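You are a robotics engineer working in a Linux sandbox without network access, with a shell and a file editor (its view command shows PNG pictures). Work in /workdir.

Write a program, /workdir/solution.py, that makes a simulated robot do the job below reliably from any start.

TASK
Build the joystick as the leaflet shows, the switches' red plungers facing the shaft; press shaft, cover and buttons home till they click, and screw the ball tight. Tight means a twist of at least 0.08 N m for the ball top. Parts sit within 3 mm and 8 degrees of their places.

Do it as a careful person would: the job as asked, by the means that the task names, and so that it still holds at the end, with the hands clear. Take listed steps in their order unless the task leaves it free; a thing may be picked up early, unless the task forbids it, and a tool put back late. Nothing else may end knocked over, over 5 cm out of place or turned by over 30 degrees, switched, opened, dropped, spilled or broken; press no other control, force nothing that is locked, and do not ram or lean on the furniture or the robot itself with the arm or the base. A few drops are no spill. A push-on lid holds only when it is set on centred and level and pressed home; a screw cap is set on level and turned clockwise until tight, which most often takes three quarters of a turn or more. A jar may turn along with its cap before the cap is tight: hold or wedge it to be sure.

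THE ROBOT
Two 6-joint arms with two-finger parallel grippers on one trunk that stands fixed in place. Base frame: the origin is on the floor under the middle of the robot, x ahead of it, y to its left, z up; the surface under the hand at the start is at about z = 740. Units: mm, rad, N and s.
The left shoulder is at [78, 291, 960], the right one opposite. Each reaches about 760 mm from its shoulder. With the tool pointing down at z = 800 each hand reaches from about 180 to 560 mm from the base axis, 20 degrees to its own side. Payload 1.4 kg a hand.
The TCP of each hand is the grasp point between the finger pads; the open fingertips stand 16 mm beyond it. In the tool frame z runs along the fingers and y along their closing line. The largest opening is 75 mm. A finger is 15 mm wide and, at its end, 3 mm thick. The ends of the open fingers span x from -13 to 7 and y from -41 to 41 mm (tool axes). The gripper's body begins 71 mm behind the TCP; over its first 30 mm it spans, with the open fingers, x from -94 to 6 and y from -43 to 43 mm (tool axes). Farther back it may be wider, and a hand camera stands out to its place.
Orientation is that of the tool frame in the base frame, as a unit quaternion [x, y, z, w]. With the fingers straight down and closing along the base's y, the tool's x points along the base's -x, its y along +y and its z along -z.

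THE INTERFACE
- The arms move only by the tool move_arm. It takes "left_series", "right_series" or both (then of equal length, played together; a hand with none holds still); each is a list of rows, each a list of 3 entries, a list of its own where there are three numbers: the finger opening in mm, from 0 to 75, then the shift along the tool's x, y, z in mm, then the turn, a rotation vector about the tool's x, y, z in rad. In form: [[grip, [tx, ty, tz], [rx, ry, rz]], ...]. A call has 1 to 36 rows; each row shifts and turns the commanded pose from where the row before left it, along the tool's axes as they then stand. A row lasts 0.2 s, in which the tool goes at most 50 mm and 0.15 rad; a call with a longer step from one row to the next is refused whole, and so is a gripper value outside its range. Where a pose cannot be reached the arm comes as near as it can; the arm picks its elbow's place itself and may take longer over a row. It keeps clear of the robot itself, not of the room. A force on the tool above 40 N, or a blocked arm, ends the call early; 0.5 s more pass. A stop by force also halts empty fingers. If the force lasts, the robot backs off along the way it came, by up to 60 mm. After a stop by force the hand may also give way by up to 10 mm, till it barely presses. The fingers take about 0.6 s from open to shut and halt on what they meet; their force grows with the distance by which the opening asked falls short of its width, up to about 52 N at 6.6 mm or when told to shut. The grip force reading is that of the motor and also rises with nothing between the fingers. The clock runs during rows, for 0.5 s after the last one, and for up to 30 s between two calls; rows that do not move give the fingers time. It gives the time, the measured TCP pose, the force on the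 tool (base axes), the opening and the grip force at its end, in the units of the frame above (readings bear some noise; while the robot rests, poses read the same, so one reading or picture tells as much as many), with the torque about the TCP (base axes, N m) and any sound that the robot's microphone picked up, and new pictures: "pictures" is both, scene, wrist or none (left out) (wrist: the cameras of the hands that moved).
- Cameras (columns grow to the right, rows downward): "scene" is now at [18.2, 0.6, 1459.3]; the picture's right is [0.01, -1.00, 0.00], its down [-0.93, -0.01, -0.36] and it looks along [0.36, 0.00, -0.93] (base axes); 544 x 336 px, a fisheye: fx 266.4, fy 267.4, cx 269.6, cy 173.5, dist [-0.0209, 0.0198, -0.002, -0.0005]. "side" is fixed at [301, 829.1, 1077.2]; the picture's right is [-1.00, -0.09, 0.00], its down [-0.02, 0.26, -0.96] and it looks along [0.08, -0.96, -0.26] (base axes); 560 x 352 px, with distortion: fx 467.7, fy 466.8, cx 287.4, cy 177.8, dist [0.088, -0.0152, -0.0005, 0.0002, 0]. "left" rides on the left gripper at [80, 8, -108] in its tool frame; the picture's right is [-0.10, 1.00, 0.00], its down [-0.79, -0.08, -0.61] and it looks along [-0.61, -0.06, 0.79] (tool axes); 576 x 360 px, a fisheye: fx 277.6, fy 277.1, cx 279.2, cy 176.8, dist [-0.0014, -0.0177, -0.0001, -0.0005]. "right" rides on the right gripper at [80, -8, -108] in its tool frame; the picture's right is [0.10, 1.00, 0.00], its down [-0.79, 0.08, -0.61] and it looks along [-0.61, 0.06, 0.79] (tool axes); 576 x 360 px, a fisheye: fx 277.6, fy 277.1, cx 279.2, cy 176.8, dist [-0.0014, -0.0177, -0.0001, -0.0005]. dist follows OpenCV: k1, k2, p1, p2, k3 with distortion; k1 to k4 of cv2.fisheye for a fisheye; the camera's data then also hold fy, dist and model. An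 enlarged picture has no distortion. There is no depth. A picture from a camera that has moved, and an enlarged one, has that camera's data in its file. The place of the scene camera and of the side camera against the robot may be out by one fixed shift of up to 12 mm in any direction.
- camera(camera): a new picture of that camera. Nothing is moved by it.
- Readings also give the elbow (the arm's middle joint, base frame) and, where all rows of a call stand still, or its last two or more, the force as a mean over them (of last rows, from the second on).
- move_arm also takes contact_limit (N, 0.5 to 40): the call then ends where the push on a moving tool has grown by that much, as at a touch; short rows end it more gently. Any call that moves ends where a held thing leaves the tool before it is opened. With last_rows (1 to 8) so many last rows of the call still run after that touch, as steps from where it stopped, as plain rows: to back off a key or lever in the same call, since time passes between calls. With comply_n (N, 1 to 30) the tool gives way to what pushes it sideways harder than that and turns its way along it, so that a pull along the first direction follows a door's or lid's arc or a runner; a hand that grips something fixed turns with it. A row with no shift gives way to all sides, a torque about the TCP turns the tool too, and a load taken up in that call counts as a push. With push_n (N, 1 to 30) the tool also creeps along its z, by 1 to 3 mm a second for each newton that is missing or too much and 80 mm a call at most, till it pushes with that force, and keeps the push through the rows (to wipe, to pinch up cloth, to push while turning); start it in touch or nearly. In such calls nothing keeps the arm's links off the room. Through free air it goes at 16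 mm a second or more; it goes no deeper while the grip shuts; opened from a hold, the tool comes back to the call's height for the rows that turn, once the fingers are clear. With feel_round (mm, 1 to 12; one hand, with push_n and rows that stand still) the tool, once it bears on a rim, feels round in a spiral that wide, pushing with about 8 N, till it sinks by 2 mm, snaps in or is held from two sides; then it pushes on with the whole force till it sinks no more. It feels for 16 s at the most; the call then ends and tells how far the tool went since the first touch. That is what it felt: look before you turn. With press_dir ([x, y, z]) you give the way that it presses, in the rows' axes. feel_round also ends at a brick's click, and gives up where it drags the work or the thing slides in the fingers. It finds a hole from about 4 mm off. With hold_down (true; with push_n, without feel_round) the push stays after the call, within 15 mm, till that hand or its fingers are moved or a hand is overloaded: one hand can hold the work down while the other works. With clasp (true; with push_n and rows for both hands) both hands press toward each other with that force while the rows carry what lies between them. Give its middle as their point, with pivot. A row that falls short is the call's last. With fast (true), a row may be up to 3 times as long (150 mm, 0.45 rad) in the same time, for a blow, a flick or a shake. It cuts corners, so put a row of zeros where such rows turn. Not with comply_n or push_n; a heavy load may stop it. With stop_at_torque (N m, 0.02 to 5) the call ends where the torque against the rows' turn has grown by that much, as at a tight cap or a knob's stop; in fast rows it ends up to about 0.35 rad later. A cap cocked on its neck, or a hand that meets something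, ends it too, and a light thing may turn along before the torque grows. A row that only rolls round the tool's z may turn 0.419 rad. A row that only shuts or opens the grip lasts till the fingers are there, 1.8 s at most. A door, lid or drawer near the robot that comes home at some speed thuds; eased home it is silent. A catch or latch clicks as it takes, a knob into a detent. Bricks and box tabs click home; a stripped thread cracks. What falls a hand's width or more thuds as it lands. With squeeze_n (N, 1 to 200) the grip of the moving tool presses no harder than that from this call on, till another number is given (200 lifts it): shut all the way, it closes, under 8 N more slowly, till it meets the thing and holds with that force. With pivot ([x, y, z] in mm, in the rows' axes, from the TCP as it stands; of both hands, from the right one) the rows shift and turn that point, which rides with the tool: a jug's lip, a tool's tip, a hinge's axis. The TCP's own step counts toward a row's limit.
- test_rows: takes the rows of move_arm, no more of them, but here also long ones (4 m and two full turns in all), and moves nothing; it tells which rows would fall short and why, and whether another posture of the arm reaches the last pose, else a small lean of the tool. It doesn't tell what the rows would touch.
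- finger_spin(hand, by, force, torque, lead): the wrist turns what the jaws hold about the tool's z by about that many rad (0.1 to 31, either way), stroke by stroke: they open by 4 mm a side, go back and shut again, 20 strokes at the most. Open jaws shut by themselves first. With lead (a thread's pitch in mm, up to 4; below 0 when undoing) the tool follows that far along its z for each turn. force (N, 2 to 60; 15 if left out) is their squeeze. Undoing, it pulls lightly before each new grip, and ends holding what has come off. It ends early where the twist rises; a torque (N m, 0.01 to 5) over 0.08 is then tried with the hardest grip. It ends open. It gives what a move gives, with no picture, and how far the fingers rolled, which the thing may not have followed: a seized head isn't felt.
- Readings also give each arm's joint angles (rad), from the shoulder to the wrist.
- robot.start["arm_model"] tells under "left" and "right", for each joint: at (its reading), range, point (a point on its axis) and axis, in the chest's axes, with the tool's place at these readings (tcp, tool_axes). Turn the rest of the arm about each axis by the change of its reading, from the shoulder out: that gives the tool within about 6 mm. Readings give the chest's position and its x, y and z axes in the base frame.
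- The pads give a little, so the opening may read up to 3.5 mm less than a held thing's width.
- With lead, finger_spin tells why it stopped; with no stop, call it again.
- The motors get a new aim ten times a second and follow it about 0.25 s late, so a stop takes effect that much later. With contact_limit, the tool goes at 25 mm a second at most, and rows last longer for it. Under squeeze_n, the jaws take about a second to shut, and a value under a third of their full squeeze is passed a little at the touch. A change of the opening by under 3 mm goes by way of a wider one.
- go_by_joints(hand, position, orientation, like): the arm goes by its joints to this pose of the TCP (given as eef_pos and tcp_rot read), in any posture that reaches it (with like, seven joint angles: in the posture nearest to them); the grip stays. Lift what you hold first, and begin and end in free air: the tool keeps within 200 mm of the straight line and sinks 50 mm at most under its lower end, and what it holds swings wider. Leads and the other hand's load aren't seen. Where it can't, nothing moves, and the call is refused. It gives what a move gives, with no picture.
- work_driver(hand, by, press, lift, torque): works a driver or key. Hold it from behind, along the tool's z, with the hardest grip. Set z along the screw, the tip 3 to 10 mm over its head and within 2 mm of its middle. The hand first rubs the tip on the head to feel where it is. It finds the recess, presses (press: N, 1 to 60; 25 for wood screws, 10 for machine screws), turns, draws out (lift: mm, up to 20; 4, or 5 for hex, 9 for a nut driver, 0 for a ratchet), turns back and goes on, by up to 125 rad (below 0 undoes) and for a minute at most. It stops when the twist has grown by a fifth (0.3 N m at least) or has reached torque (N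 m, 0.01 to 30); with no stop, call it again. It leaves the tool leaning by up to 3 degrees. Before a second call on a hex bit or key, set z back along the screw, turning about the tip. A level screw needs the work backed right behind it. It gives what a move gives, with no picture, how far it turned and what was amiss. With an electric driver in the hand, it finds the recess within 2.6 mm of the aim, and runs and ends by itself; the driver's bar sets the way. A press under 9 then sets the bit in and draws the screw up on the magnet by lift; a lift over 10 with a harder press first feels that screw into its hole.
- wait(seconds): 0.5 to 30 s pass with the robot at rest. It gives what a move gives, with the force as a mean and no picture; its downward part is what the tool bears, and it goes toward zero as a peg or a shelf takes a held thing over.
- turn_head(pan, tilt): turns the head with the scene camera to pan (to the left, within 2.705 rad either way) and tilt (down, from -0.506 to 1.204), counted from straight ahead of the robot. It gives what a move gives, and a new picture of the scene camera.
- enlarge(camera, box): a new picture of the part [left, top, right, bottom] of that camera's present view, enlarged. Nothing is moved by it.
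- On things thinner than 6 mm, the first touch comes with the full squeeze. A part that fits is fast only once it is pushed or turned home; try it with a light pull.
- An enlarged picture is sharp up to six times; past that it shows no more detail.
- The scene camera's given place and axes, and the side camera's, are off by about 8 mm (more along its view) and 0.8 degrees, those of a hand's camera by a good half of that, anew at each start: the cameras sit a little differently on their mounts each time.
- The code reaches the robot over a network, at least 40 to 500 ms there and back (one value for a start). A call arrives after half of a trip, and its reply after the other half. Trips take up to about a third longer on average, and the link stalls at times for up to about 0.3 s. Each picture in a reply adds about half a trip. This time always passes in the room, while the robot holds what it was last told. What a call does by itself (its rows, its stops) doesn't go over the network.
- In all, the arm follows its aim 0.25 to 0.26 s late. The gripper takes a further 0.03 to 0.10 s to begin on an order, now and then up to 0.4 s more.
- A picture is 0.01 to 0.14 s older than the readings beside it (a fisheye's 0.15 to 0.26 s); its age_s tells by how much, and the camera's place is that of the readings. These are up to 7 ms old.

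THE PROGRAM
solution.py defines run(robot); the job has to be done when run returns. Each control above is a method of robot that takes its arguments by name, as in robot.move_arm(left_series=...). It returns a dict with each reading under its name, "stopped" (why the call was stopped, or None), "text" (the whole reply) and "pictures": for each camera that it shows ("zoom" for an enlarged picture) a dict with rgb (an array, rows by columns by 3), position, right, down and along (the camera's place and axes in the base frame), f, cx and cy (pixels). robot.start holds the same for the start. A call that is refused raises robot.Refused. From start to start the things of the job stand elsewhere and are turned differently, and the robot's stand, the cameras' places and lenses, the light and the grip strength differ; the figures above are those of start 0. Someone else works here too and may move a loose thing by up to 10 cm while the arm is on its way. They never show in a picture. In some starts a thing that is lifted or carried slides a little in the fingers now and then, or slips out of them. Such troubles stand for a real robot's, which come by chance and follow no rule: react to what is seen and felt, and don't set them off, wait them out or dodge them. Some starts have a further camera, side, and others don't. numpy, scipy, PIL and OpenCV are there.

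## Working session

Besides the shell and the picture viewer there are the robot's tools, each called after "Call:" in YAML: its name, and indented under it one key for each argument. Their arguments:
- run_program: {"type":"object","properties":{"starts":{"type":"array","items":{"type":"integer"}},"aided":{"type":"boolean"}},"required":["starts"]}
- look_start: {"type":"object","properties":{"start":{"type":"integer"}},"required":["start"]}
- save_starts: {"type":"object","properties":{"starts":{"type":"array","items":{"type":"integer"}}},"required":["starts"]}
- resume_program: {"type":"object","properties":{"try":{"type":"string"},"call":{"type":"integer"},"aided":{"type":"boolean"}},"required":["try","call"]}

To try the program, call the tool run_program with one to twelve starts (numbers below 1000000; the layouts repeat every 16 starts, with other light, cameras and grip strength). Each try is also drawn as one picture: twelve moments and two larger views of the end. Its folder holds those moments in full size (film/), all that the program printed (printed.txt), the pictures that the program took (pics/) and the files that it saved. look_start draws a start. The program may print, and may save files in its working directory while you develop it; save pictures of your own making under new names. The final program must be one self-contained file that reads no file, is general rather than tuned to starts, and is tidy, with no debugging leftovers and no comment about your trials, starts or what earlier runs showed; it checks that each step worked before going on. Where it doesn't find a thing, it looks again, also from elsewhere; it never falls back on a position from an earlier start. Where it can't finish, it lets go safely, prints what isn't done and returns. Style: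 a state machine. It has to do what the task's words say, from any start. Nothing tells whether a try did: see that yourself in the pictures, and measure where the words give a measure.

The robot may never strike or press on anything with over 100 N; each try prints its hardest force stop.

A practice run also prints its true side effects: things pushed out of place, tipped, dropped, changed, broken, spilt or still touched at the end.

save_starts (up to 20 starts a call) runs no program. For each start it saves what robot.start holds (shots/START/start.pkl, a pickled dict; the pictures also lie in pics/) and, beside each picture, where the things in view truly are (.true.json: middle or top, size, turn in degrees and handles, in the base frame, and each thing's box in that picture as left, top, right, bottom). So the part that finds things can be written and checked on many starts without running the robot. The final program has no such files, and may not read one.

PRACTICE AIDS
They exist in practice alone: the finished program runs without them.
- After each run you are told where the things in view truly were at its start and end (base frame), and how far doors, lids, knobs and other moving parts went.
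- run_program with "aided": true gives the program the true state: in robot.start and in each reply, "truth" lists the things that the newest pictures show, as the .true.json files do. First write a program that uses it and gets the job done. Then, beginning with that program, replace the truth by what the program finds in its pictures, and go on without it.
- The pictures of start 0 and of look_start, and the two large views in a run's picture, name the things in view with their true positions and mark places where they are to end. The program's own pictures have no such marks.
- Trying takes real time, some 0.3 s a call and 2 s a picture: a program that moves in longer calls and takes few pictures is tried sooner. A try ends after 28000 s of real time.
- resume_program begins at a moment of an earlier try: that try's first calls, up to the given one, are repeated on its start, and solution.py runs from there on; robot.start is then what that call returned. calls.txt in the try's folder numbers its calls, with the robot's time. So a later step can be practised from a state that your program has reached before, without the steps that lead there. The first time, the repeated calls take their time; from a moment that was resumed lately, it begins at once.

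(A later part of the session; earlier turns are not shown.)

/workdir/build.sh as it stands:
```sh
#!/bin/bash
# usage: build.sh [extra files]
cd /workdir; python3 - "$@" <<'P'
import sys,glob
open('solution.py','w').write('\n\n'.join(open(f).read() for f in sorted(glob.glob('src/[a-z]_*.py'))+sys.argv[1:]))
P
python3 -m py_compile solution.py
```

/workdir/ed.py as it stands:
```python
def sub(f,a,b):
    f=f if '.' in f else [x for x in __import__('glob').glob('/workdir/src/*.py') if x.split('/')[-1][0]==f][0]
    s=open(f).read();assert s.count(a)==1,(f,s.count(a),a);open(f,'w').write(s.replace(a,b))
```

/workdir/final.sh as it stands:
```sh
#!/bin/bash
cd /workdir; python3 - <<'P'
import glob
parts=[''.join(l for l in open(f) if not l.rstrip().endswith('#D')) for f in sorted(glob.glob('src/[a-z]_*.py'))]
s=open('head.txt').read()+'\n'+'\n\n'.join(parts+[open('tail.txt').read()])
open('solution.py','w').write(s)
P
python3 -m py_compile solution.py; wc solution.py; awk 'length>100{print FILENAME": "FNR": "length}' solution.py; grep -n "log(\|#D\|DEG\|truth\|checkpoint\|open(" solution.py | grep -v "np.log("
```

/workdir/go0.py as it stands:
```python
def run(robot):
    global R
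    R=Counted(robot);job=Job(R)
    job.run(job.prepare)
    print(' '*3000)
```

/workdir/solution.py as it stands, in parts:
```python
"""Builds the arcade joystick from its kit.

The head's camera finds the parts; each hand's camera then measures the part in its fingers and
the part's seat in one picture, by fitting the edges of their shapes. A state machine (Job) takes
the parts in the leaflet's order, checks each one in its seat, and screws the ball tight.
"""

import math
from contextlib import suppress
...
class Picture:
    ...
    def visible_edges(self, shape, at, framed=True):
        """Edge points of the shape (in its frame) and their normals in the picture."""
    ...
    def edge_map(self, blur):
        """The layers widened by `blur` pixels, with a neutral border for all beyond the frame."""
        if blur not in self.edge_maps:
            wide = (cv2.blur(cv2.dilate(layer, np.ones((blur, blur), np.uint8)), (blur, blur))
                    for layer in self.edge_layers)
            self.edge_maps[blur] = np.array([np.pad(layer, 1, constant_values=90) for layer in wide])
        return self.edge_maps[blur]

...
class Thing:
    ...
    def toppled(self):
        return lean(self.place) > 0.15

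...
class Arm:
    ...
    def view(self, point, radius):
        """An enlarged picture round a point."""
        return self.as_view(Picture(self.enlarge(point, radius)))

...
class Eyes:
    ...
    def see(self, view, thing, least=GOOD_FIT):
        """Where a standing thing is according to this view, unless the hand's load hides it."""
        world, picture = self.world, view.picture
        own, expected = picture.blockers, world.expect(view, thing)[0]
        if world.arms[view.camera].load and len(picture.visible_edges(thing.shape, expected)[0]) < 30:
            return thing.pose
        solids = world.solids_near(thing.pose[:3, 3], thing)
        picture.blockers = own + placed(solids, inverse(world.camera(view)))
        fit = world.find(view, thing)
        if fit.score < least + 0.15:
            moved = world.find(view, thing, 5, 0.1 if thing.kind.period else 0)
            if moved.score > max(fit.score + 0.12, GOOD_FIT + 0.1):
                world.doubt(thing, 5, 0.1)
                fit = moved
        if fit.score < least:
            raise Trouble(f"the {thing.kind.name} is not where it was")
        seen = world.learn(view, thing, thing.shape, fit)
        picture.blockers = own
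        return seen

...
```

```bash
cd /workdir && python3 - <<'P'
from ed import sub
sub('d','''            self.edge_maps[blur] = np.array([np.pad(layer, 1, constant_values=90) for layer in wide])''',
'''            self.edge_maps[blur] = np.array([np.pad(each, 1, constant_values=90) for each in wide])''')
sub('h','''        if world.arms[view.camera].load and len(picture.visible_edges(thing.shape, expected)[0]) < 30:
            return thing.pose
''','''        shown = picture.visible_edges(thing.shape, expected)[0]
        if world.arms[view.camera].load and len(shown) < 30:
            return thing.pose
''')
open('head.txt','w').write('''"""Builds the arcade joystick from its kit.

The head's camera finds the parts; each hand's camera then measures the part in its fingers and
the part's seat in one picture, by fitting the edges of their shapes. A state machine (Job) takes
the parts in the leaflet's order, checks each one in its seat, and screws the ball tight. A part
that was moved or has fallen is looked for again, and stood upright if it has toppled.
"""
''')
P
./final.sh; cp solution.py final_v2.py; head -20 solution.py; tail -12 solution.py
```

```text
  2629  13773 118073 solution.py
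"""Builds the arcade joystick from its kit.

The head's camera finds the parts; each hand's camera then measures the part in its fingers and
the part's seat in one picture, by fitting the edges of their shapes. A state machine (Job) takes
the parts in the leaflet's order, checks each one in its seat, and screws the ball tight. A part
that was moved or has fallen is looked for again, and stood upright if it has toppled.
"""

import math
from contextlib import suppress
from dataclasses import dataclass, field, replace
from functools import cached_property, lru_cache
from itertools import islice, product

import cv2
import numpy as np
from scipy.spatial import ConvexHull, cKDTree
from scipy.spatial.transform import Rotation


        return None


def pieces(angle, size):
    """An angle cut into equal pieces of at most this size."""
    cuts = np.linspace(0, angle, math.ceil(angle / size) + 1)
    return list(zip(cuts, cuts[1:]))


def run(robot):
    job = Job(robot)
    job.run(job.prepare)
```

Call:
run_program:
  starts: [208,209,210,211,212,213,214,215,216,217,218,220]

```text
start 208: the program ran to its end; ended at 1190 s after 712 calls; force stops 0; side effects: none; picture: runs/045_start208/film.png
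truly, at the start (base frame, mm): joystick base middle [356.0, 22.0, 756.0], turned -113.0 degrees; micro switch middle [246.0, -57.0, 745.0], turned 68.0 degrees; micro switch middle [225.0, -131.0, 745.0], turned 61.0 degrees; micro switch middle [498.0, 88.0, 745.0], turned 84.0 degrees; micro switch middle [212.0, 12.0, 745.0], turned -93.0 degrees; actuator ring middle [476.0, -25.0, 746.0], turned -29.0 degrees; dust sleeve middle [334.0, -97.0, 756.0], turned -6.0 degrees; steel shaft middle [411.0, -91.0, 791.0], turned -89.0 degrees; joystick cover middle [430.0, 205.0, 764.0], turned 142.0 degrees; fire button middle [231.0, 74.0, 754.0], turned -118.0 degrees; fire button middle [248.0, 221.0, 754.0], turned -172.0 degrees; ball top middle [296.0, -184.0, 757.0], turned 57.0 degrees; parts holder middle [412.0, -118.0, 748.0], turned -89.0 degrees; address label middle [463.0, 385.0, 815.0], turned -90.0 degrees; label feeder middle [507.0, 385.0, 777.0], turned -90.0 degrees; leaflet middle [657.0, 70.0, 873.0], turned -96.0 degrees
truly, at the end (base frame, mm): joystick base middle [358.0, 25.0, 756.0], turned -123.0 degrees; micro switch middle [354.0, 31.0, 769.0], turned 57.0 degrees; micro switch middle [357.0, -1.0, 769.0], turned 147.0 degrees; micro switch middle [389.0, 2.0, 769.0], turned -123.0 degrees; micro switch middle [386.0, 34.0, 769.0], turned -33.0 degrees; actuator ring middle [371.0, 17.0, 770.0], turned 148.0 degrees; dust sleeve middle [371.0, 17.0, 817.0], turned 81.0 degrees; steel shaft middle [371.0, 16.0, 797.0], turned -33.0 degrees; joystick cover middle [358.0, 25.0, 777.0], turned -123.0 degrees; fire button middle [333.0, 68.0, 783.0], turned -106.0 degrees; fire button middle [309.0, 31.0, 783.0], turned 171.0 degrees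; ball top middle [371.0, 16.0, 851.0], turned 9.0 degrees; brown mailer right inner wall middle [324.0, 506.0, 741.0], turned to 0.0 degrees (shut 90.0, open 0.0); brown mailer right wall top middle [324.0, 535.0, 741.0], turned to 0.0 degrees (shut 90.0, open 0.0); brown mailer right front ear middle [247.0, 573.0, 741.0], turned to -0.0 degrees (shut 90.0, open 0.0); brown mailer right outer wall middle [324.0, 565.0, 741.0], turned to -0.0 degrees (shut 90.0, open 0.0)
truly, parts that move: brown mailer right inner wall turns from 90 (shut) to 0 (open) degrees: 0 at the start, 0 to 0 on the way, 0 at the end; brown mailer right wall top turns from 90 (shut) to 0 (open) degrees: 0 at the start, 0 to 0 on the way, 0 at the end; brown mailer right front ear turns from 90 (shut) to 0 (open) degrees: -0 at the start, -0 to -0 on the way, -0 at the end; brown mailer right outer wall turns from 90 (shut) to 0 (open) degrees: -0 at the start, -0 to -0 on the way, -0 at the end
Trouble in fetch: stopped in row 15 (left hand): the arm was blocked (arm near the robot's body); the commanded pose is now the measured one
The joystick is built.

start 209: the program ran to its end; ended at 1078 s after 775 calls; force stops 0; side effects: none; picture: runs/045_start209/film.png
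truly, at the start (base frame, mm): joystick base middle [365.0, 106.0, 756.0], turned 95.0 degrees; micro switch middle [481.0, 120.0, 745.0], turned -99.0 degrees; micro switch middle [277.0, -183.0, 745.0], turned 161.0 degrees; micro switch middle [224.0, 42.0, 745.0], turned 11.0 degrees; micro switch middle [421.0, -18.0, 745.0], turned -95.0 degrees; actuator ring middle [358.0, -162.0, 746.0], turned -29.0 degrees; dust sleeve middle [475.0, -62.0, 756.0], turned -105.0 degrees; steel shaft middle [367.0, -1.0, 791.0], turned -94.0 degrees; joystick cover middle [499.0, 247.0, 764.0], turned -6.0 degrees; fire button middle [234.0, 172.0, 754.0], turned 147.0 degrees; fire button middle [247.0, 238.0, 754.0], turned -52.0 degrees; ball top middle [292.0, 5.0, 757.0], turned 34.0 degrees; parts holder middle [365.0, -28.0, 748.0], turned -94.0 degrees; address label middle [463.0, 435.0, 815.0], turned -90.0 degrees; label feeder middle [507.0, 435.0, 777.0], turned -90.0 degrees; brown mailer right inner wall middle [324.0, 556.0, 741.0], turned to 0.0 degrees (shut 90.0, open 0.0)
truly, at the end (base frame, mm): joystick base middle [367.0, 115.0, 756.0], turned 90.0 degrees; micro switch middle [374.0, 113.0, 769.0], turned -90.0 degrees; micro switch middle [328.0, 118.0, 769.0], turned 90.0 degrees; micro switch middle [348.0, 93.0, 769.0], turned 180.0 degrees; micro switch middle [354.0, 138.0, 769.0], turned 0.0 degrees; actuator ring middle [351.0, 116.0, 770.0], turned 89.0 degrees; dust sleeve middle [351.0, 116.0, 817.0], turned -89.0 degrees; steel shaft middle [351.0, 115.0, 797.0], turned 178.0 degrees; joystick cover middle [367.0, 115.0, 777.0], turned 91.0 degrees; fire button middle [412.0, 94.0, 783.0], turned 57.0 degrees; fire button middle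 [411.0, 138.0, 783.0], turned -38.0 degrees; ball top middle [351.0, 115.0, 851.0], turned 64.0 degrees; brown mailer right inner wall middle [324.0, 556.0, 741.0], turned to 0.0 degrees (shut 90.0, open 0.0); address label middle [463.0, 435.0, 815.0], turned -90.0 degrees; brown mailer right wall top middle [324.0, 585.0, 741.0], turned to 0.0 degrees (shut 90.0, open 0.0); brown mailer right front ear middle [247.0, 623.0, 741.0], turned to -0.0 degrees (shut 90.0, open 0.0)
truly, parts that move: brown mailer right inner wall turns from 90 (shut) to 0 (open) degrees: 0 at the start, 0 to 0 on the way, 0 at the end; brown mailer right wall top turns from 90 (shut) to 0 (open) degrees: 0 at the start, 0 to 0 on the way, 0 at the end; brown mailer right front ear turns from 90 (shut) to 0 (open) degrees: -0 at the start, -0 to -0 on the way, -0 at the end
Trouble in fetch: the arm fell short
Trouble in fetch: the arm fell short
The joystick is built.

start 210: the program ran to its end; ended at 1155 s after 655 calls; force stops 0; side effects: none; picture: runs/045_start210/film.png
truly, at the start (base frame, mm): joystick base middle [479.0, -220.0, 756.0], turned 90.0 degrees; micro switch middle [362.0, -40.0, 745.0], turned -104.0 degrees; micro switch middle [223.0, -58.0, 745.0], turned -155.0 degrees; micro switch middle [351.0, 86.0, 745.0], turned 84.0 degrees; micro switch middle [330.0, 202.0, 745.0], turned 92.0 degrees; actuator ring middle [310.0, -114.0, 746.0], turned 132.0 degrees; dust sleeve middle [290.0, -39.0, 756.0], turned 152.0 degrees; steel shaft middle [436.0, -68.0, 791.0], turned -104.0 degrees; joystick cover middle [461.0, 220.0, 764.0], turned -107.0 degrees; fire button middle [547.0, 27.0, 754.0], turned 169.0 degrees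; fire button middle [397.0, 69.0, 754.0], turned -102.0 degrees; ball top middle [459.0, 95.0, 757.0], turned -162.0 degrees; parts holder middle [430.0, -94.0, 748.0], turned -104.0 degrees; leaflet middle [702.0, 105.0, 873.0], turned -83.0 degrees; address label middle [463.0, 435.0, 815.0], turned -90.0 degrees; label feeder middle [507.0, 435.0, 777.0], turned -90.0 degrees
truly, at the end (base frame, mm): joystick base middle [471.0, -225.0, 756.0], turned 72.0 degrees; micro switch middle [477.0, -229.0, 769.0], turned -108.0 degrees; micro switch middle [447.0, -241.0, 769.0], turned 162.0 degrees; micro switch middle [466.0, -199.0, 769.0], turned -18.0 degrees; micro switch middle [435.0, -210.0, 769.0], turned 72.0 degrees; actuator ring middle [456.0, -220.0, 770.0], turned 83.0 degrees; dust sleeve middle [456.0, -220.0, 817.0], turned 103.0 degrees; steel shaft middle [456.0, -220.0, 797.0], turned -108.0 degrees; joystick cover middle [471.0, -225.0, 777.0], turned 73.0 degrees; fire button middle [507.0, -259.0, 783.0], turned 137.0 degrees; fire button middle [520.0, -217.0, 783.0], turned -165.0 degrees; ball top middle [456.0, -220.0, 851.0], turned 180.0 degrees; brown mailer right inner wall middle [324.0, 556.0, 741.0], turned to 0.0 degrees (shut 90.0, open 0.0); address label middle [463.0, 435.0, 815.0], turned -90.0 degrees; brown mailer right wall top middle [324.0, 585.0, 741.0], turned to 0.0 degrees (shut 90.0, open 0.0); brown mailer right front ear middle [247.0, 623.0, 741.0], turned to -0.0 degrees (shut 90.0, open 0.0)
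truly, parts that move: brown mailer right inner wall turns from 90 (shut) to 0 (open) degrees: 0 at the start, 0 to 0 on the way, 0 at the end; brown mailer right wall top turns from 90 (shut) to 0 (open) degrees: 0 at the start, 0 to 0 on the way, 0 at the end; brown mailer right front ear turns from 90 (shut) to 0 (open) degrees: -0 at the start, -0 to -0 on the way, -0 at the end
Trouble in fetch: the cover is not where it was
Trouble in fetch: the button stands otherwise than was planned for
The joystick is built.

start 211: the program ran to its end; ended at 1071 s after 671 calls; force stops 0; side effects: none; picture: runs/045_start211/film.png
truly, at the start (base frame, mm): joystick base middle [459.0, 32.0, 756.0], turned -81.0 degrees; micro switch middle [375.0, -60.0, 745.0], turned 85.0 degrees; micro switch middle [618.0, -111.0, 745.0], turned -78.0 degrees; micro switch middle [454.0, -98.0, 745.0], turned -8.0 degrees; micro switch middle [650.0, 65.0, 745.0], turned 89.0 degrees; actuator ring middle [341.0, 228.0, 746.0], turned 111.0 degrees; dust sleeve middle [357.0, -165.0, 756.0], turned -116.0 degrees; steel shaft middle [524.0, -140.0, 791.0], turned -57.0 degrees; joystick cover middle [454.0, 223.0, 764.0], turned 12.0 degrees; fire button middle [311.0, -103.0, 754.0], turned 35.0 degrees; fire button middle [306.0, 86.0, 754.0], turned 74.0 degrees; ball top middle [601.0, -3.0, 757.0], turned -149.0 degrees; brown mailer right front ear middle [347.0, 573.0, 741.0], turned to -0.0 degrees (shut 90.0, open 0.0); brown mailer right inner wall middle [424.0, 506.0, 741.0], turned to 0.0 degrees (shut 90.0, open 0.0); brown mailer right wall top middle [424.0, 535.0, 741.0], turned to 0.0 degrees (shut 90.0, open 0.0); brown mailer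 right outer wall middle [424.0, 565.0, 741.0], turned to -0.0 degrees (shut 90.0, open 0.0)
truly, at the end (base frame, mm): joystick base middle [461.0, 39.0, 756.0], turned -93.0 degrees; micro switch middle [454.0, 42.0, 769.0], turned 87.0 degrees; micro switch middle [499.0, 35.0, 769.0], turned -93.0 degrees; micro switch middle [473.0, 16.0, 769.0], turned 177.0 degrees; micro switch middle [480.0, 61.0, 769.0], turned -3.0 degrees; actuator ring middle [477.0, 39.0, 770.0], turned -177.0 degrees; dust sleeve middle [477.0, 39.0, 817.0], turned -118.0 degrees; steel shaft middle [477.0, 39.0, 797.0], turned -90.0 degrees; joystick cover middle [461.0, 39.0, 777.0], turned -93.0 degrees; fire button middle [418.0, 63.0, 783.0], turned -87.0 degrees; fire button middle [416.0, 19.0, 783.0], turned -33.0 degrees; ball top middle [477.0, 39.0, 851.0], turned -122.0 degrees; brown mailer right front ear middle [347.0, 573.0, 741.0], turned to -0.0 degrees (shut 90.0, open 0.0); brown mailer right inner wall middle [424.0, 506.0, 741.0], turned to 0.0 degrees (shut 90.0, open 0.0); brown mailer right wall top middle [424.0, 535.0, 741.0], turned to 0.0 degrees (shut 90.0, open 0.0); brown mailer right outer wall middle [424.0, 565.0, 741.0], turned to -0.0 degrees (shut 90.0, open 0.0)
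truly, parts that move: brown mailer right front ear turns from 90 (shut) to 0 (open) degrees: -0 at the start, -0 to -0 on the way, -0 at the end; brown mailer right inner wall turns from 90 (shut) to 0 (open) degrees: 0 at the start, 0 to 0 on the way, 0 at the end; brown mailer right wall top turns from 90 (shut) to 0 (open) degrees: 0 at the start, 0 to 0 on the way, 0 at the end; brown mailer right outer wall turns from 90 (shut) to 0 (open) degrees: -0 at the start, -0 to -0 on the way, -0 at the end
The joystick is built.

start 212: the program ran to its end; ended at 1194 s after 659 calls; force stops 0; side effects: none; picture: runs/045_start212/film.png
truly, at the start (base frame, mm): joystick base middle [486.0, -50.0, 756.0], turned 88.0 degrees; micro switch middle [383.0, -155.0, 745.0], turned 88.0 degrees; micro switch middle [283.0, -279.0, 745.0], turned 158.0 degrees; micro switch middle [546.0, 59.0, 745.0], turned 8.0 degrees; micro switch middle [301.0, -136.0, 745.0], turned 167.0 degrees; actuator ring middle [348.0, 2.0, 746.0], turned -52.0 degrees; dust sleeve middle [428.0, -226.0, 756.0], turned 88.0 degrees; steel shaft middle [505.0, -171.0, 791.0], turned -102.0 degrees; joystick cover middle [452.0, 144.0, 764.0], turned -87.0 degrees; fire button middle [367.0, -60.0, 754.0], turned -123.0 degrees; fire button middle [353.0, 191.0, 754.0], turned -94.0 degrees; ball top middle [291.0, 90.0, 757.0], turned 48.0 degrees; parts holder middle [499.0, -198.0, 748.0], turned -102.0 degrees; address label middle [513.0, 335.0, 815.0], turned -90.0 degrees; label feeder middle [557.0, 335.0, 777.0], turned -90.0 degrees; brown mailer right inner wall middle [374.0, 456.0, 741.0], turned to 0.0 degrees (shut 90.0, open 0.0)
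truly, at the end (base frame, mm): joystick base middle [477.0, -52.0, 756.0], turned 82.0 degrees; micro switch middle [467.0, -28.0, 769.0], turned -8.0 degrees; micro switch middle [439.0, -43.0, 769.0], turned 82.0 degrees; micro switch middle [455.0, -72.0, 769.0], turned 172.0 degrees; micro switch middle [483.0, -55.0, 769.0], turned -98.0 degrees; actuator ring middle [461.0, -50.0, 770.0], turned 31.0 degrees; dust sleeve middle [461.0, -50.0, 817.0], turned -158.0 degrees; steel shaft middle [461.0, -50.0, 797.0], turned -98.0 degrees; joystick cover middle [477.0, -52.0, 777.0], turned 82.0 degrees; fire button middle [523.0, -36.0, 783.0], turned -145.0 degrees; fire button middle [517.0, -80.0, 783.0], turned -146.0 degrees; ball top middle [461.0, -50.0, 851.0], turned 23.0 degrees; brown mailer right front ear middle [297.0, 523.0, 741.0], turned to -0.0 degrees (shut 90.0, open 0.0); brown mailer right inner wall middle [374.0, 456.0, 741.0], turned to 0.0 degrees (shut 90.0, open 0.0); brown mailer right wall top middle [374.0, 485.0, 741.0], turned to 0.0 degrees (shut 90.0, open 0.0); brown mailer right outer wall middle [374.0, 515.0, 741.0], turned to -0.0 degrees (shut 90.0, open 0.0)
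truly, parts that move: brown mailer right inner wall turns from 90 (shut) to 0 (open) degrees: 0 at the start, 0 to 0 on the way, 0 at the end; brown mailer right front ear turns from 90 (shut) to 0 (open) degrees: -0 at the start, -0 to -0 on the way, -0 at the end; brown mailer right wall top turns from 90 (shut) to 0 (open) degrees: 0 at the start, 0 to 0 on the way, 0 at the end; brown mailer right outer wall turns from 90 (shut) to 0 (open) degrees: -0 at the start, -0 to -0 on the way, -0 at the end
The joystick is built.

start 213: the program ran to its end; ended at 1035 s after 627 calls; force stops 0; side effects: none; picture: runs/045_start213/film.png
truly, at the start (base frame, mm): joystick base middle [354.0, -82.0, 756.0], turned -90.0 degrees; micro switch middle [242.0, -109.0, 745.0], turned -54.0 degrees; micro switch middle [488.0, -127.0, 745.0], turned -92.0 degrees; micro switch middle [479.0, -50.0, 745.0], turned 124.0 degrees; micro switch middle [245.0, -307.0, 745.0], turned -126.0 degrees; actuator ring middle [238.0, -224.0, 746.0], turned 55.0 degrees; dust sleeve middle [321.0, -314.0, 756.0], turned 18.0 degrees; steel shaft middle [432.0, -186.0, 791.0], turned -87.0 degrees; joystick cover middle [434.0, 70.0, 764.0], turned -123.0 degrees; fire button middle [301.0, 63.0, 754.0], turned -62.0 degrees; fire button middle [245.0, 46.0, 754.0], turned -40.0 degrees; ball top middle [366.0, -212.0, 757.0], turned -29.0 degrees; parts holder middle [434.0, -213.0, 748.0], turned -87.0 degrees; address label middle [463.0, 285.0, 815.0], turned -90.0 degrees; label feeder middle [507.0, 285.0, 777.0], turned -90.0 degrees; brown mailer right inner wall middle [324.0, 406.0, 741.0], turned to 0.0 degrees (shut 90.0, open 0.0)
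truly, at the end (base frame, mm): joystick base middle [355.0, -81.0, 756.0], turned -95.0 degrees; micro switch middle [349.0, -77.0, 769.0], turned 85.0 degrees; micro switch middle [393.0, -87.0, 769.0], turned -95.0 degrees; micro switch middle [376.0, -60.0, 769.0], turned -5.0 degrees; micro switch middle [366.0, -105.0, 769.0], turned 175.0 degrees; actuator ring middle [371.0, -82.0, 770.0], turned 35.0 degrees; dust sleeve middle [371.0, -82.0, 817.0], turned 43.0 degrees; steel shaft middle [371.0, -82.0, 797.0], turned -97.0 degrees; joystick cover middle [355.0, -81.0, 777.0], turned -95.0 degrees; fire button middle [313.0, -55.0, 783.0], turned -142.0 degrees; fire button middle [309.0, -99.0, 783.0], turned -74.0 degrees; ball top middle [371.0, -82.0, 851.0], turned 11.0 degrees; brown mailer right front ear middle [247.0, 473.0, 741.0], turned to -0.0 degrees (shut 90.0, open 0.0); brown mailer right wall top middle [324.0, 435.0, 741.0], turned to 0.0 degrees (shut 90.0, open 0.0); brown mailer right inner wall middle [324.0, 406.0, 741.0], turned to 0.0 degrees (shut 90.0, open 0.0); brown mailer right outer wall middle [324.0, 465.0, 741.0], turned to -0.0 degrees (shut 90.0, open 0.0)
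truly, parts that move: brown mailer right inner wall turns from 90 (shut) to 0 (open) degrees: 0 at the start, 0 to 0 on the way, 0 at the end; brown mailer right front ear turns from 90 (shut) to 0 (open) degrees: -0 at the start, -0 to -0 on the way, -0 at the end; brown mailer right wall top turns from 90 (shut) to 0 (open) degrees: 0 at the start, 0 to 0 on the way, 0 at the end; brown mailer right outer wall turns from 90 (shut) to 0 (open) degrees: -0 at the start, -0 to -0 on the way, -0 at the end
The joystick is built.

start 214: the program ran to its end; ended at 941 s after 610 calls; force stops 0; side effects: none; picture: runs/045_start214/film.png
truly, at the start (base frame, mm): joystick base middle [431.0, -20.0, 756.0], turned -90.0 degrees; micro switch middle [289.0, -136.0, 745.0], turned 0.0 degrees; micro switch middle [447.0, -104.0, 745.0], turned -115.0 degrees; micro switch middle [278.0, -26.0, 745.0], turned 73.0 degrees; micro switch middle [323.0, -247.0, 745.0], turned 172.0 degrees; actuator ring middle [354.0, -188.0, 746.0], turned -7.0 degrees; dust sleeve middle [567.0, -278.0, 756.0], turned 57.0 degrees; steel shaft middle [554.0, -156.0, 791.0], turned -77.0 degrees; joystick cover middle [517.0, 131.0, 764.0], turned -1.0 degrees; fire button middle [370.0, 105.0, 754.0], turned 106.0 degrees; fire button middle [274.0, 149.0, 754.0], turned 106.0 degrees; ball top middle [565.0, -31.0, 757.0], turned -20.0 degrees; parts holder middle [560.0, -183.0, 748.0], turned -77.0 degrees; address label middle [513.0, 335.0, 815.0], turned -90.0 degrees; label feeder middle [557.0, 335.0, 777.0], turned -90.0 degrees
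truly, at the end (base frame, mm): joystick base middle [437.0, 0.0, 756.0], turned -94.0 degrees; micro switch middle [430.0, 4.0, 769.0], turned 86.0 degrees; micro switch middle [475.0, -5.0, 769.0], turned -94.0 degrees; micro switch middle [457.0, 22.0, 769.0], turned -4.0 degrees; micro switch middle [448.0, -23.0, 769.0], turned 176.0 degrees; actuator ring middle [453.0, -1.0, 770.0], turned 108.0 degrees; dust sleeve middle [453.0, -1.0, 817.0], turned 99.0 degrees; steel shaft middle [453.0, -1.0, 797.0], turned 87.0 degrees; joystick cover middle [437.0, 0.0, 777.0], turned -94.0 degrees; fire button middle [395.0, 25.0, 783.0], turned 43.0 degrees; fire button middle [392.0, -19.0, 783.0], turned -17.0 degrees; ball top middle [453.0, -1.0, 851.0], turned 6.0 degrees; brown mailer right front ear middle [297.0, 523.0, 741.0], turned to -0.0 degrees (shut 90.0, open 0.0); brown mailer right inner wall middle [374.0, 456.0, 741.0], turned to 0.0 degrees (shut 90.0, open 0.0); brown mailer right wall top middle [374.0, 485.0, 741.0], turned to 0.0 degrees (shut 90.0, open 0.0); brown mailer right outer wall middle [374.0, 515.0, 741.0], turned to -0.0 degrees (shut 90.0, open 0.0)
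truly, parts that move: brown mailer right front ear turns from 90 (shut) to 0 (open) degrees: -0 at the start, -0 to -0 on the way, -0 at the end; brown mailer right inner wall turns from 90 (shut) to 0 (open) degrees: 0 at the start, 0 to 0 on the way, 0 at the end; brown mailer right wall top turns from 90 (shut) to 0 (open) degrees: 0 at the start, 0 to 0 on the way, 0 at the end; brown mailer right outer wall turns from 90 (shut) to 0 (open) degrees: -0 at the start, -0 to -0 on the way, -0 at the end
Trouble in fetch: the switch is not where it was
The joystick is built.

start 215: the program ran to its end; ended at 1138 s after 663 calls; force stops 0; side effects: none; picture: runs/045_start215/film.png
truly, at the start (base frame, mm): joystick base middle [454.0, 35.0, 756.0], turned -92.0 degrees; micro switch middle [583.0, -10.0, 745.0], turned -131.0 degrees; micro switch middle [325.0, -8.0, 745.0], turned -25.0 degrees; micro switch middle [467.0, -217.0, 745.0], turned -125.0 degrees; micro switch middle [373.0, -181.0, 745.0], turned 24.0 degrees; actuator ring middle [380.0, 177.0, 746.0], turned -121.0 degrees; dust sleeve middle [342.0, -67.0, 756.0], turned -47.0 degrees; steel shaft middle [548.0, -89.0, 791.0], turned -121.0 degrees; joystick cover middle [502.0, 220.0, 764.0], turned -34.0 degrees; fire button middle [303.0, 126.0, 754.0], turned 140.0 degrees; fire button middle [342.0, 243.0, 754.0], turned -61.0 degrees; ball top middle [629.0, -163.0, 757.0], turned -177.0 degrees; parts holder middle [535.0, -112.0, 748.0], turned -121.0 degrees
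truly, at the end (base frame, mm): joystick base middle [458.0, 46.0, 756.0], turned -104.0 degrees; micro switch middle [482.0, 63.0, 769.0], turned -14.0 degrees; micro switch middle [453.0, 50.0, 769.0], turned 76.0 degrees; micro switch middle [465.0, 21.0, 769.0], turned 166.0 degrees; micro switch middle [495.0, 34.0, 769.0], turned -104.0 degrees; actuator ring middle [474.0, 42.0, 770.0], turned 137.0 degrees; dust sleeve middle [474.0, 42.0, 817.0], turned -74.0 degrees; steel shaft middle [474.0, 42.0, 797.0], turned -106.0 degrees; joystick cover middle [458.0, 46.0, 777.0], turned -104.0 degrees; fire button middle [421.0, 77.0, 783.0], turned 130.0 degrees; fire button middle [410.0, 35.0, 783.0], turned -40.0 degrees; ball top middle [474.0, 42.0, 851.0], turned -127.0 degrees; brown mailer right front ear middle [347.0, 573.0, 741.0], turned to -0.0 degrees (shut 90.0, open 0.0); brown mailer right inner wall middle [424.0, 506.0, 741.0], turned to 0.0 degrees (shut 90.0, open 0.0); brown mailer right wall top middle [424.0, 535.0, 741.0], turned to 0.0 degrees (shut 90.0, open 0.0); brown mailer right outer wall middle [424.0, 565.0, 741.0], turned to -0.0 degrees (shut 90.0, open 0.0)
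truly, parts that move: brown mailer right front ear turns from 90 (shut) to 0 (open) degrees: -0 at the start, -0 to -0 on the way, -0 at the end; brown mailer right inner wall turns from 90 (shut) to 0 (open) degrees: 0 at the start, 0 to 0 on the way, 0 at the end; brown mailer right wall top turns from 90 (shut) to 0 (open) degrees: 0 at the start, 0 to 0 on the way, 0 at the end; brown mailer right outer wall turns from 90 (shut) to 0 (open) degrees: -0 at the start, -0 to -0 on the way, -0 at the end
The joystick is built.

start 216: the program ran to its end; ended at 1247 s after 635 calls; force stops 0; side effects: none; picture: runs/045_start216/film.png
truly, at the start (base frame, mm): joystick base middle [429.0, 2.0, 756.0], turned -85.0 degrees; micro switch middle [326.0, 1.0, 745.0], turned 117.0 degrees; micro switch middle [291.0, -123.0, 745.0], turned -107.0 degrees; micro switch middle [293.0, -184.0, 745.0], turned -25.0 degrees; micro switch middle [562.0, -68.0, 745.0], turned -127.0 degrees; actuator ring middle [579.0, -238.0, 746.0], turned -102.0 degrees; dust sleeve middle [298.0, 79.0, 756.0], turned -128.0 degrees; steel shaft middle [485.0, -167.0, 791.0], turned -74.0 degrees; joystick cover middle [471.0, 155.0, 764.0], turned 19.0 degrees; fire button middle [361.0, -124.0, 754.0], turned -71.0 degrees; fire button middle [336.0, 186.0, 754.0], turned -76.0 degrees; ball top middle [583.0, 20.0, 757.0], turned 131.0 degrees; parts holder middle [492.0, -193.0, 748.0], turned -74.0 degrees; address label middle [513.0, 335.0, 815.0], turned -90.0 degrees; label feeder middle [557.0, 335.0, 777.0], turned -90.0 degrees; brown mailer right inner wall middle [374.0, 456.0, 741.0], turned to 0.0 degrees (shut 90.0, open 0.0)
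truly, at the end (base frame, mm): joystick base middle [433.0, 11.0, 756.0], turned -93.0 degrees; micro switch middle [472.0, 6.0, 769.0], turned -94.0 degrees; micro switch middle [445.0, -12.0, 769.0], turned 177.0 degrees; micro switch middle [427.0, 14.0, 769.0], turned 87.0 degrees; micro switch middle [453.0, 33.0, 769.0], turned -3.0 degrees; actuator ring middle [449.0, 10.0, 770.0], turned -73.0 degrees; dust sleeve middle [449.0, 10.0, 817.0], turned -22.0 degrees; steel shaft middle [449.0, 10.0, 797.0], turned -94.0 degrees; joystick cover middle [433.0, 11.0, 777.0], turned -93.0 degrees; fire button middle [390.0, 36.0, 783.0], turned -162.0 degrees; fire button middle [388.0, -8.0, 783.0], turned -46.0 degrees; ball top middle [449.0, 10.0, 851.0], turned 145.0 degrees; brown mailer right front ear middle [297.0, 523.0, 741.0], turned to -0.0 degrees (shut 90.0, open 0.0); brown mailer right inner wall middle [374.0, 456.0, 741.0], turned to 0.0 degrees (shut 90.0, open 0.0); brown mailer right wall top middle [374.0, 485.0, 741.0], turned to 0.0 degrees (shut 90.0, open 0.0); brown mailer right outer wall middle [374.0, 515.0, 741.0], turned to -0.0 degrees (shut 90.0, open 0.0)
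truly, parts that move: brown mailer right inner wall turns from 90 (shut) to 0 (open) degrees: 0 at the start, 0 to 0 on the way, 0 at the end; brown mailer right front ear turns from 90 (shut) to 0 (open) degrees: -0 at the start, -0 to -0 on the way, -0 at the end; brown mailer right wall top turns from 90 (shut) to 0 (open) degrees: 0 at the start, 0 to 0 on the way, 0 at the end; brown mailer right outer wall turns from 90 (shut) to 0 (open) degrees: -0 at the start, -0 to -0 on the way, -0 at the end
The joystick is built.

start 217: the program ran to its end; ended at 1194 s after 669 calls; force stops 0; side effects: none; picture: runs/045_start217/film.png
truly, at the start (base frame, mm): joystick base middle [451.0, 96.0, 756.0], turned -90.0 degrees; micro switch middle [307.0, -82.0, 745.0], turned 2.0 degrees; micro switch middle [550.0, 40.0, 745.0], turned -106.0 degrees; micro switch middle [241.0, -130.0, 745.0], turned 62.0 degrees; micro switch middle [272.0, 136.0, 745.0], turned 49.0 degrees; actuator ring middle [503.0, -89.0, 746.0], turned 137.0 degrees; dust sleeve middle [369.0, -13.0, 756.0], turned -8.0 degrees; steel shaft middle [440.0, -10.0, 791.0], turned -89.0 degrees; joystick cover middle [432.0, 249.0, 764.0], turned 117.0 degrees; fire button middle [308.0, 215.0, 754.0], turned -9.0 degrees; fire button middle [344.0, 138.0, 754.0], turned -30.0 degrees; ball top middle [246.0, -31.0, 757.0], turned 107.0 degrees; parts holder middle [441.0, -37.0, 748.0], turned -89.0 degrees; address label middle [463.0, 435.0, 815.0], turned -90.0 degrees; label feeder middle [507.0, 435.0, 777.0], turned -90.0 degrees; leaflet middle [699.0, 71.0, 873.0], turned -85.0 degrees
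truly, at the end (base frame, mm): joystick base middle [453.0, 102.0, 756.0], turned -94.0 degrees; micro switch middle [464.0, 79.0, 769.0], turned 177.0 degrees; micro switch middle [491.0, 97.0, 769.0], turned -93.0 degrees; micro switch middle [473.0, 123.0, 769.0], turned -4.0 degrees; micro switch middle [447.0, 106.0, 769.0], turned 86.0 degrees; actuator ring middle [469.0, 101.0, 770.0], turned 149.0 degrees; dust sleeve middle [469.0, 101.0, 817.0], turned -55.0 degrees; steel shaft middle [469.0, 101.0, 797.0], turned 87.0 degrees; joystick cover middle [453.0, 102.0, 777.0], turned -94.0 degrees; fire button middle [407.0, 84.0, 783.0], turned -27.0 degrees; fire button middle [410.0, 128.0, 783.0], turned -48.0 degrees; ball top middle [469.0, 101.0, 851.0], turned 89.0 degrees; address label middle [463.0, 435.0, 815.0], turned -90.0 degrees; brown mailer right inner wall middle [324.0, 556.0, 741.0], turned to 0.0 degrees (shut 90.0, open 0.0); brown mailer right wall top middle [324.0, 585.0, 741.0], turned to 0.0 degrees (shut 90.0, open 0.0); brown mailer right front ear middle [247.0, 623.0, 741.0], turned to -0.0 degrees (shut 90.0, open 0.0)
truly, parts that move: brown mailer right inner wall turns from 90 (shut) to 0 (open) degrees: 0 at the start, 0 to 0 on the way, 0 at the end; brown mailer right wall top turns from 90 (shut) to 0 (open) degrees: 0 at the start, 0 to 0 on the way, 0 at the end; brown mailer right front ear turns from 90 (shut) to 0 (open) degrees: -0 at the start, -0 to -0 on the way, -0 at the end
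The joystick is built.

start 218: the program ran to its end; ended at 1164 s after 653 calls; force stops 0; side effects: none; picture: runs/045_start218/film.png
truly, at the start (base frame, mm): joystick base middle [481.0, 80.0, 756.0], turned -90.0 degrees; micro switch middle [344.0, -93.0, 745.0], turned 88.0 degrees; micro switch middle [386.0, 43.0, 745.0], turned -81.0 degrees; micro switch middle [378.0, 219.0, 745.0], turned -89.0 degrees; micro switch middle [330.0, 76.0, 745.0], turned 56.0 degrees; actuator ring middle [557.0, -25.0, 746.0], turned 46.0 degrees; dust sleeve middle [307.0, -13.0, 756.0], turned -13.0 degrees; steel shaft middle [490.0, -20.0, 791.0], turned -120.0 degrees; joystick cover middle [597.0, 275.0, 764.0], turned -161.0 degrees; fire button middle [484.0, 271.0, 754.0], turned -141.0 degrees; fire button middle [601.0, 73.0, 754.0], turned -130.0 degrees; ball top middle [387.0, -14.0, 757.0], turned 5.0 degrees; address label middle [563.0, 435.0, 815.0], turned -90.0 degrees; brown mailer right inner wall middle [424.0, 556.0, 741.0], turned to 0.0 degrees (shut 90.0, open 0.0); label feeder middle [607.0, 435.0, 777.0], turned -90.0 degrees; brown mailer right wall top middle [424.0, 585.0, 741.0], turned to 0.0 degrees (shut 90.0, open 0.0)
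truly, at the end (base frame, mm): joystick base middle [482.0, 87.0, 756.0], turned -91.0 degrees; micro switch middle [501.0, 110.0, 769.0], turned -1.0 degrees; micro switch middle [521.0, 84.0, 769.0], turned -91.0 degrees; micro switch middle [495.0, 65.0, 769.0], turned 179.0 degrees; micro switch middle [476.0, 91.0, 769.0], turned 90.0 degrees; actuator ring middle [498.0, 87.0, 770.0], turned 59.0 degrees; dust sleeve middle [498.0, 87.0, 817.0], turned -89.0 degrees; steel shaft middle [498.0, 87.0, 797.0], turned -91.0 degrees; joystick cover middle [482.0, 87.0, 777.0], turned -91.0 degrees; fire button middle [438.0, 66.0, 783.0], turned 114.0 degrees; fire button middle [439.0, 110.0, 783.0], turned -116.0 degrees; ball top middle [498.0, 87.0, 851.0], turned 62.0 degrees; brown mailer right front ear middle [347.0, 623.0, 741.0], turned to -0.0 degrees (shut 90.0, open 0.0); brown mailer right inner wall middle [424.0, 556.0, 741.0], turned to 0.0 degrees (shut 90.0, open 0.0); brown mailer right wall top middle [424.0, 585.0, 741.0], turned to 0.0 degrees (shut 90.0, open 0.0); brown mailer right outer wall middle [424.0, 615.0, 741.0], turned to -0.0 degrees (shut 90.0, open 0.0)
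truly, parts that move: brown mailer right inner wall turns from 90 (shut) to 0 (open) degrees: 0 at the start, 0 to 0 on the way, 0 at the end; brown mailer right wall top turns from 90 (shut) to 0 (open) degrees: 0 at the start, 0 to 0 on the way, 0 at the end; brown mailer right front ear turns from 90 (shut) to 0 (open) degrees: -0 at the start, -0 to -0 on the way, -0 at the end; brown mailer right outer wall turns from 90 (shut) to 0 (open) degrees: -0 at the start, -0 to -0 on the way, -0 at the end
Trouble in fetch: the ball is not where it was
Trouble in fetch: the ball is not where it was
The joystick is built.

start 220: the program ran to its end; ended at 1487 s after 847 calls; force stops 0; side effects: none; picture: runs/045_start220/film.png
truly, at the start (base frame, mm): joystick base middle [587.0, 123.0, 756.0], turned 83.0 degrees; micro switch middle [427.0, 67.0, 745.0], turned 79.0 degrees; micro switch middle [471.0, 194.0, 745.0], turned -52.0 degrees; micro switch middle [380.0, 126.0, 745.0], turned -3.0 degrees; micro switch middle [511.0, -20.0, 745.0], turned -136.0 degrees; actuator ring middle [468.0, 135.0, 746.0], turned -129.0 degrees; dust sleeve middle [443.0, -127.0, 756.0], turned -105.0 degrees; steel shaft middle [670.0, 2.0, 791.0], turned -98.0 degrees; joystick cover middle [483.0, 341.0, 764.0], turned -64.0 degrees; fire button middle [373.0, 9.0, 754.0], turned 142.0 degrees; fire button middle [479.0, 39.0, 754.0], turned -73.0 degrees; ball top middle [606.0, 257.0, 757.0], turned 141.0 degrees; parts holder middle [666.0, -25.0, 748.0], turned -98.0 degrees; address label middle [613.0, 485.0, 815.0], turned -90.0 degrees
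truly, at the end (base frame, mm): joystick base middle [588.0, 126.0, 756.0], turned 79.0 degrees; micro switch middle [551.0, 136.0, 769.0], turned 79.0 degrees; micro switch middle [594.0, 121.0, 769.0], turned -101.0 degrees; micro switch middle [580.0, 150.0, 769.0], turned -11.0 degrees; micro switch middle [565.0, 107.0, 769.0], turned 169.0 degrees; actuator ring middle [572.0, 129.0, 770.0], turned -126.0 degrees; dust sleeve middle [572.0, 129.0, 817.0], turned -85.0 degrees; steel shaft middle [572.0, 129.0, 797.0], turned -102.0 degrees; joystick cover middle [588.0, 126.0, 777.0], turned 79.0 degrees; fire button middle [635.0, 139.0, 783.0], turned -50.0 degrees; fire button middle [626.0, 96.0, 783.0], turned 80.0 degrees; ball top middle [572.0, 129.0, 851.0], turned 102.0 degrees; brown mailer right front ear middle [397.0, 673.0, 741.0], turned to -0.0 degrees (shut 90.0, open 0.0); brown mailer right inner wall middle [474.0, 606.0, 741.0], turned to 0.0 degrees (shut 90.0, open 0.0); brown mailer right wall top middle [474.0, 635.0, 741.0], turned to 0.0 degrees (shut 90.0, open 0.0); brown mailer right outer wall middle [474.0, 665.0, 741.0], turned to -0.0 degrees (shut 90.0, open 0.0)
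truly, parts that move: brown mailer right front ear turns from 90 (shut) to 0 (open) degrees: -0 at the start, -0 to -0 on the way, -0 at the end; brown mailer right inner wall turns from 90 (shut) to 0 (open) degrees: 0 at the start, 0 to 0 on the way, 0 at the end; brown mailer right wall top turns from 90 (shut) to 0 (open) degrees: 0 at the start, 0 to 0 on the way, 0 at the end; brown mailer right outer wall turns from 90 (shut) to 0 (open) degrees: -0 at the start, -0 to -0 on the way, -0 at the end
Trouble in align: a pose is out of reach
Trouble in insert: the shaft does not go in
The joystick is built.
```

```bash
cd /workdir; rm -rf src_v7; cp -r src src_v7; ls runs/045_start208 runs/045_start208/film; grep -v "move_arm$\|enlarge$\|go_by_joints$\|test_rows$" runs/045_start208/calls.txt | head -20; grep -n "turn_head" runs/045_start209/calls.txt
```

```text
runs/045_start208:
calls.txt
film
film.png
pics
printed.txt
solution.py

runs/045_start208/film:
00_0s.png
01_36s.png
02_87s.png
03_127s.png
04_188s.png
05_282s.png
06_393s.png
07_609s.png
08_712s.png
09_834s.png
10_1028s.png
11_1190s.png
11 12.3 s turn_head
162 238.8 s turn_head
11:11 10.5 s turn_head
185:185 208.8 s turn_head
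209:209 232.2 s turn_head
```

View /workdir/runs/045_start208/film.png

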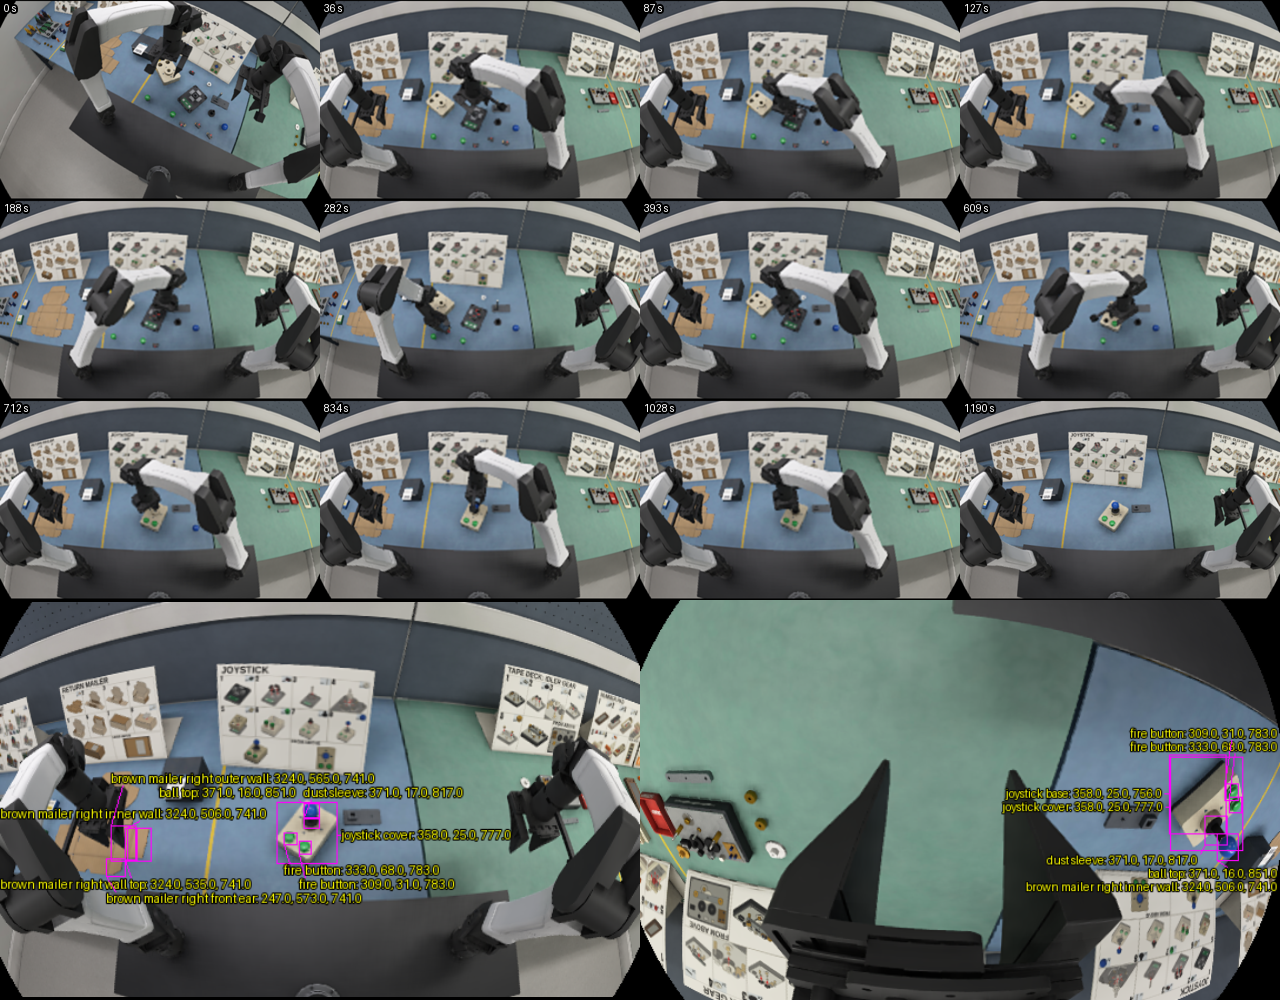

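```bash
cd /workdir && ./build.sh hooks.py go0.py; nproc; free -g | head -2
```

```text
2
               total        used        free      shared  buff/cache   available
Mem:               3           0           3           0           0           3
```

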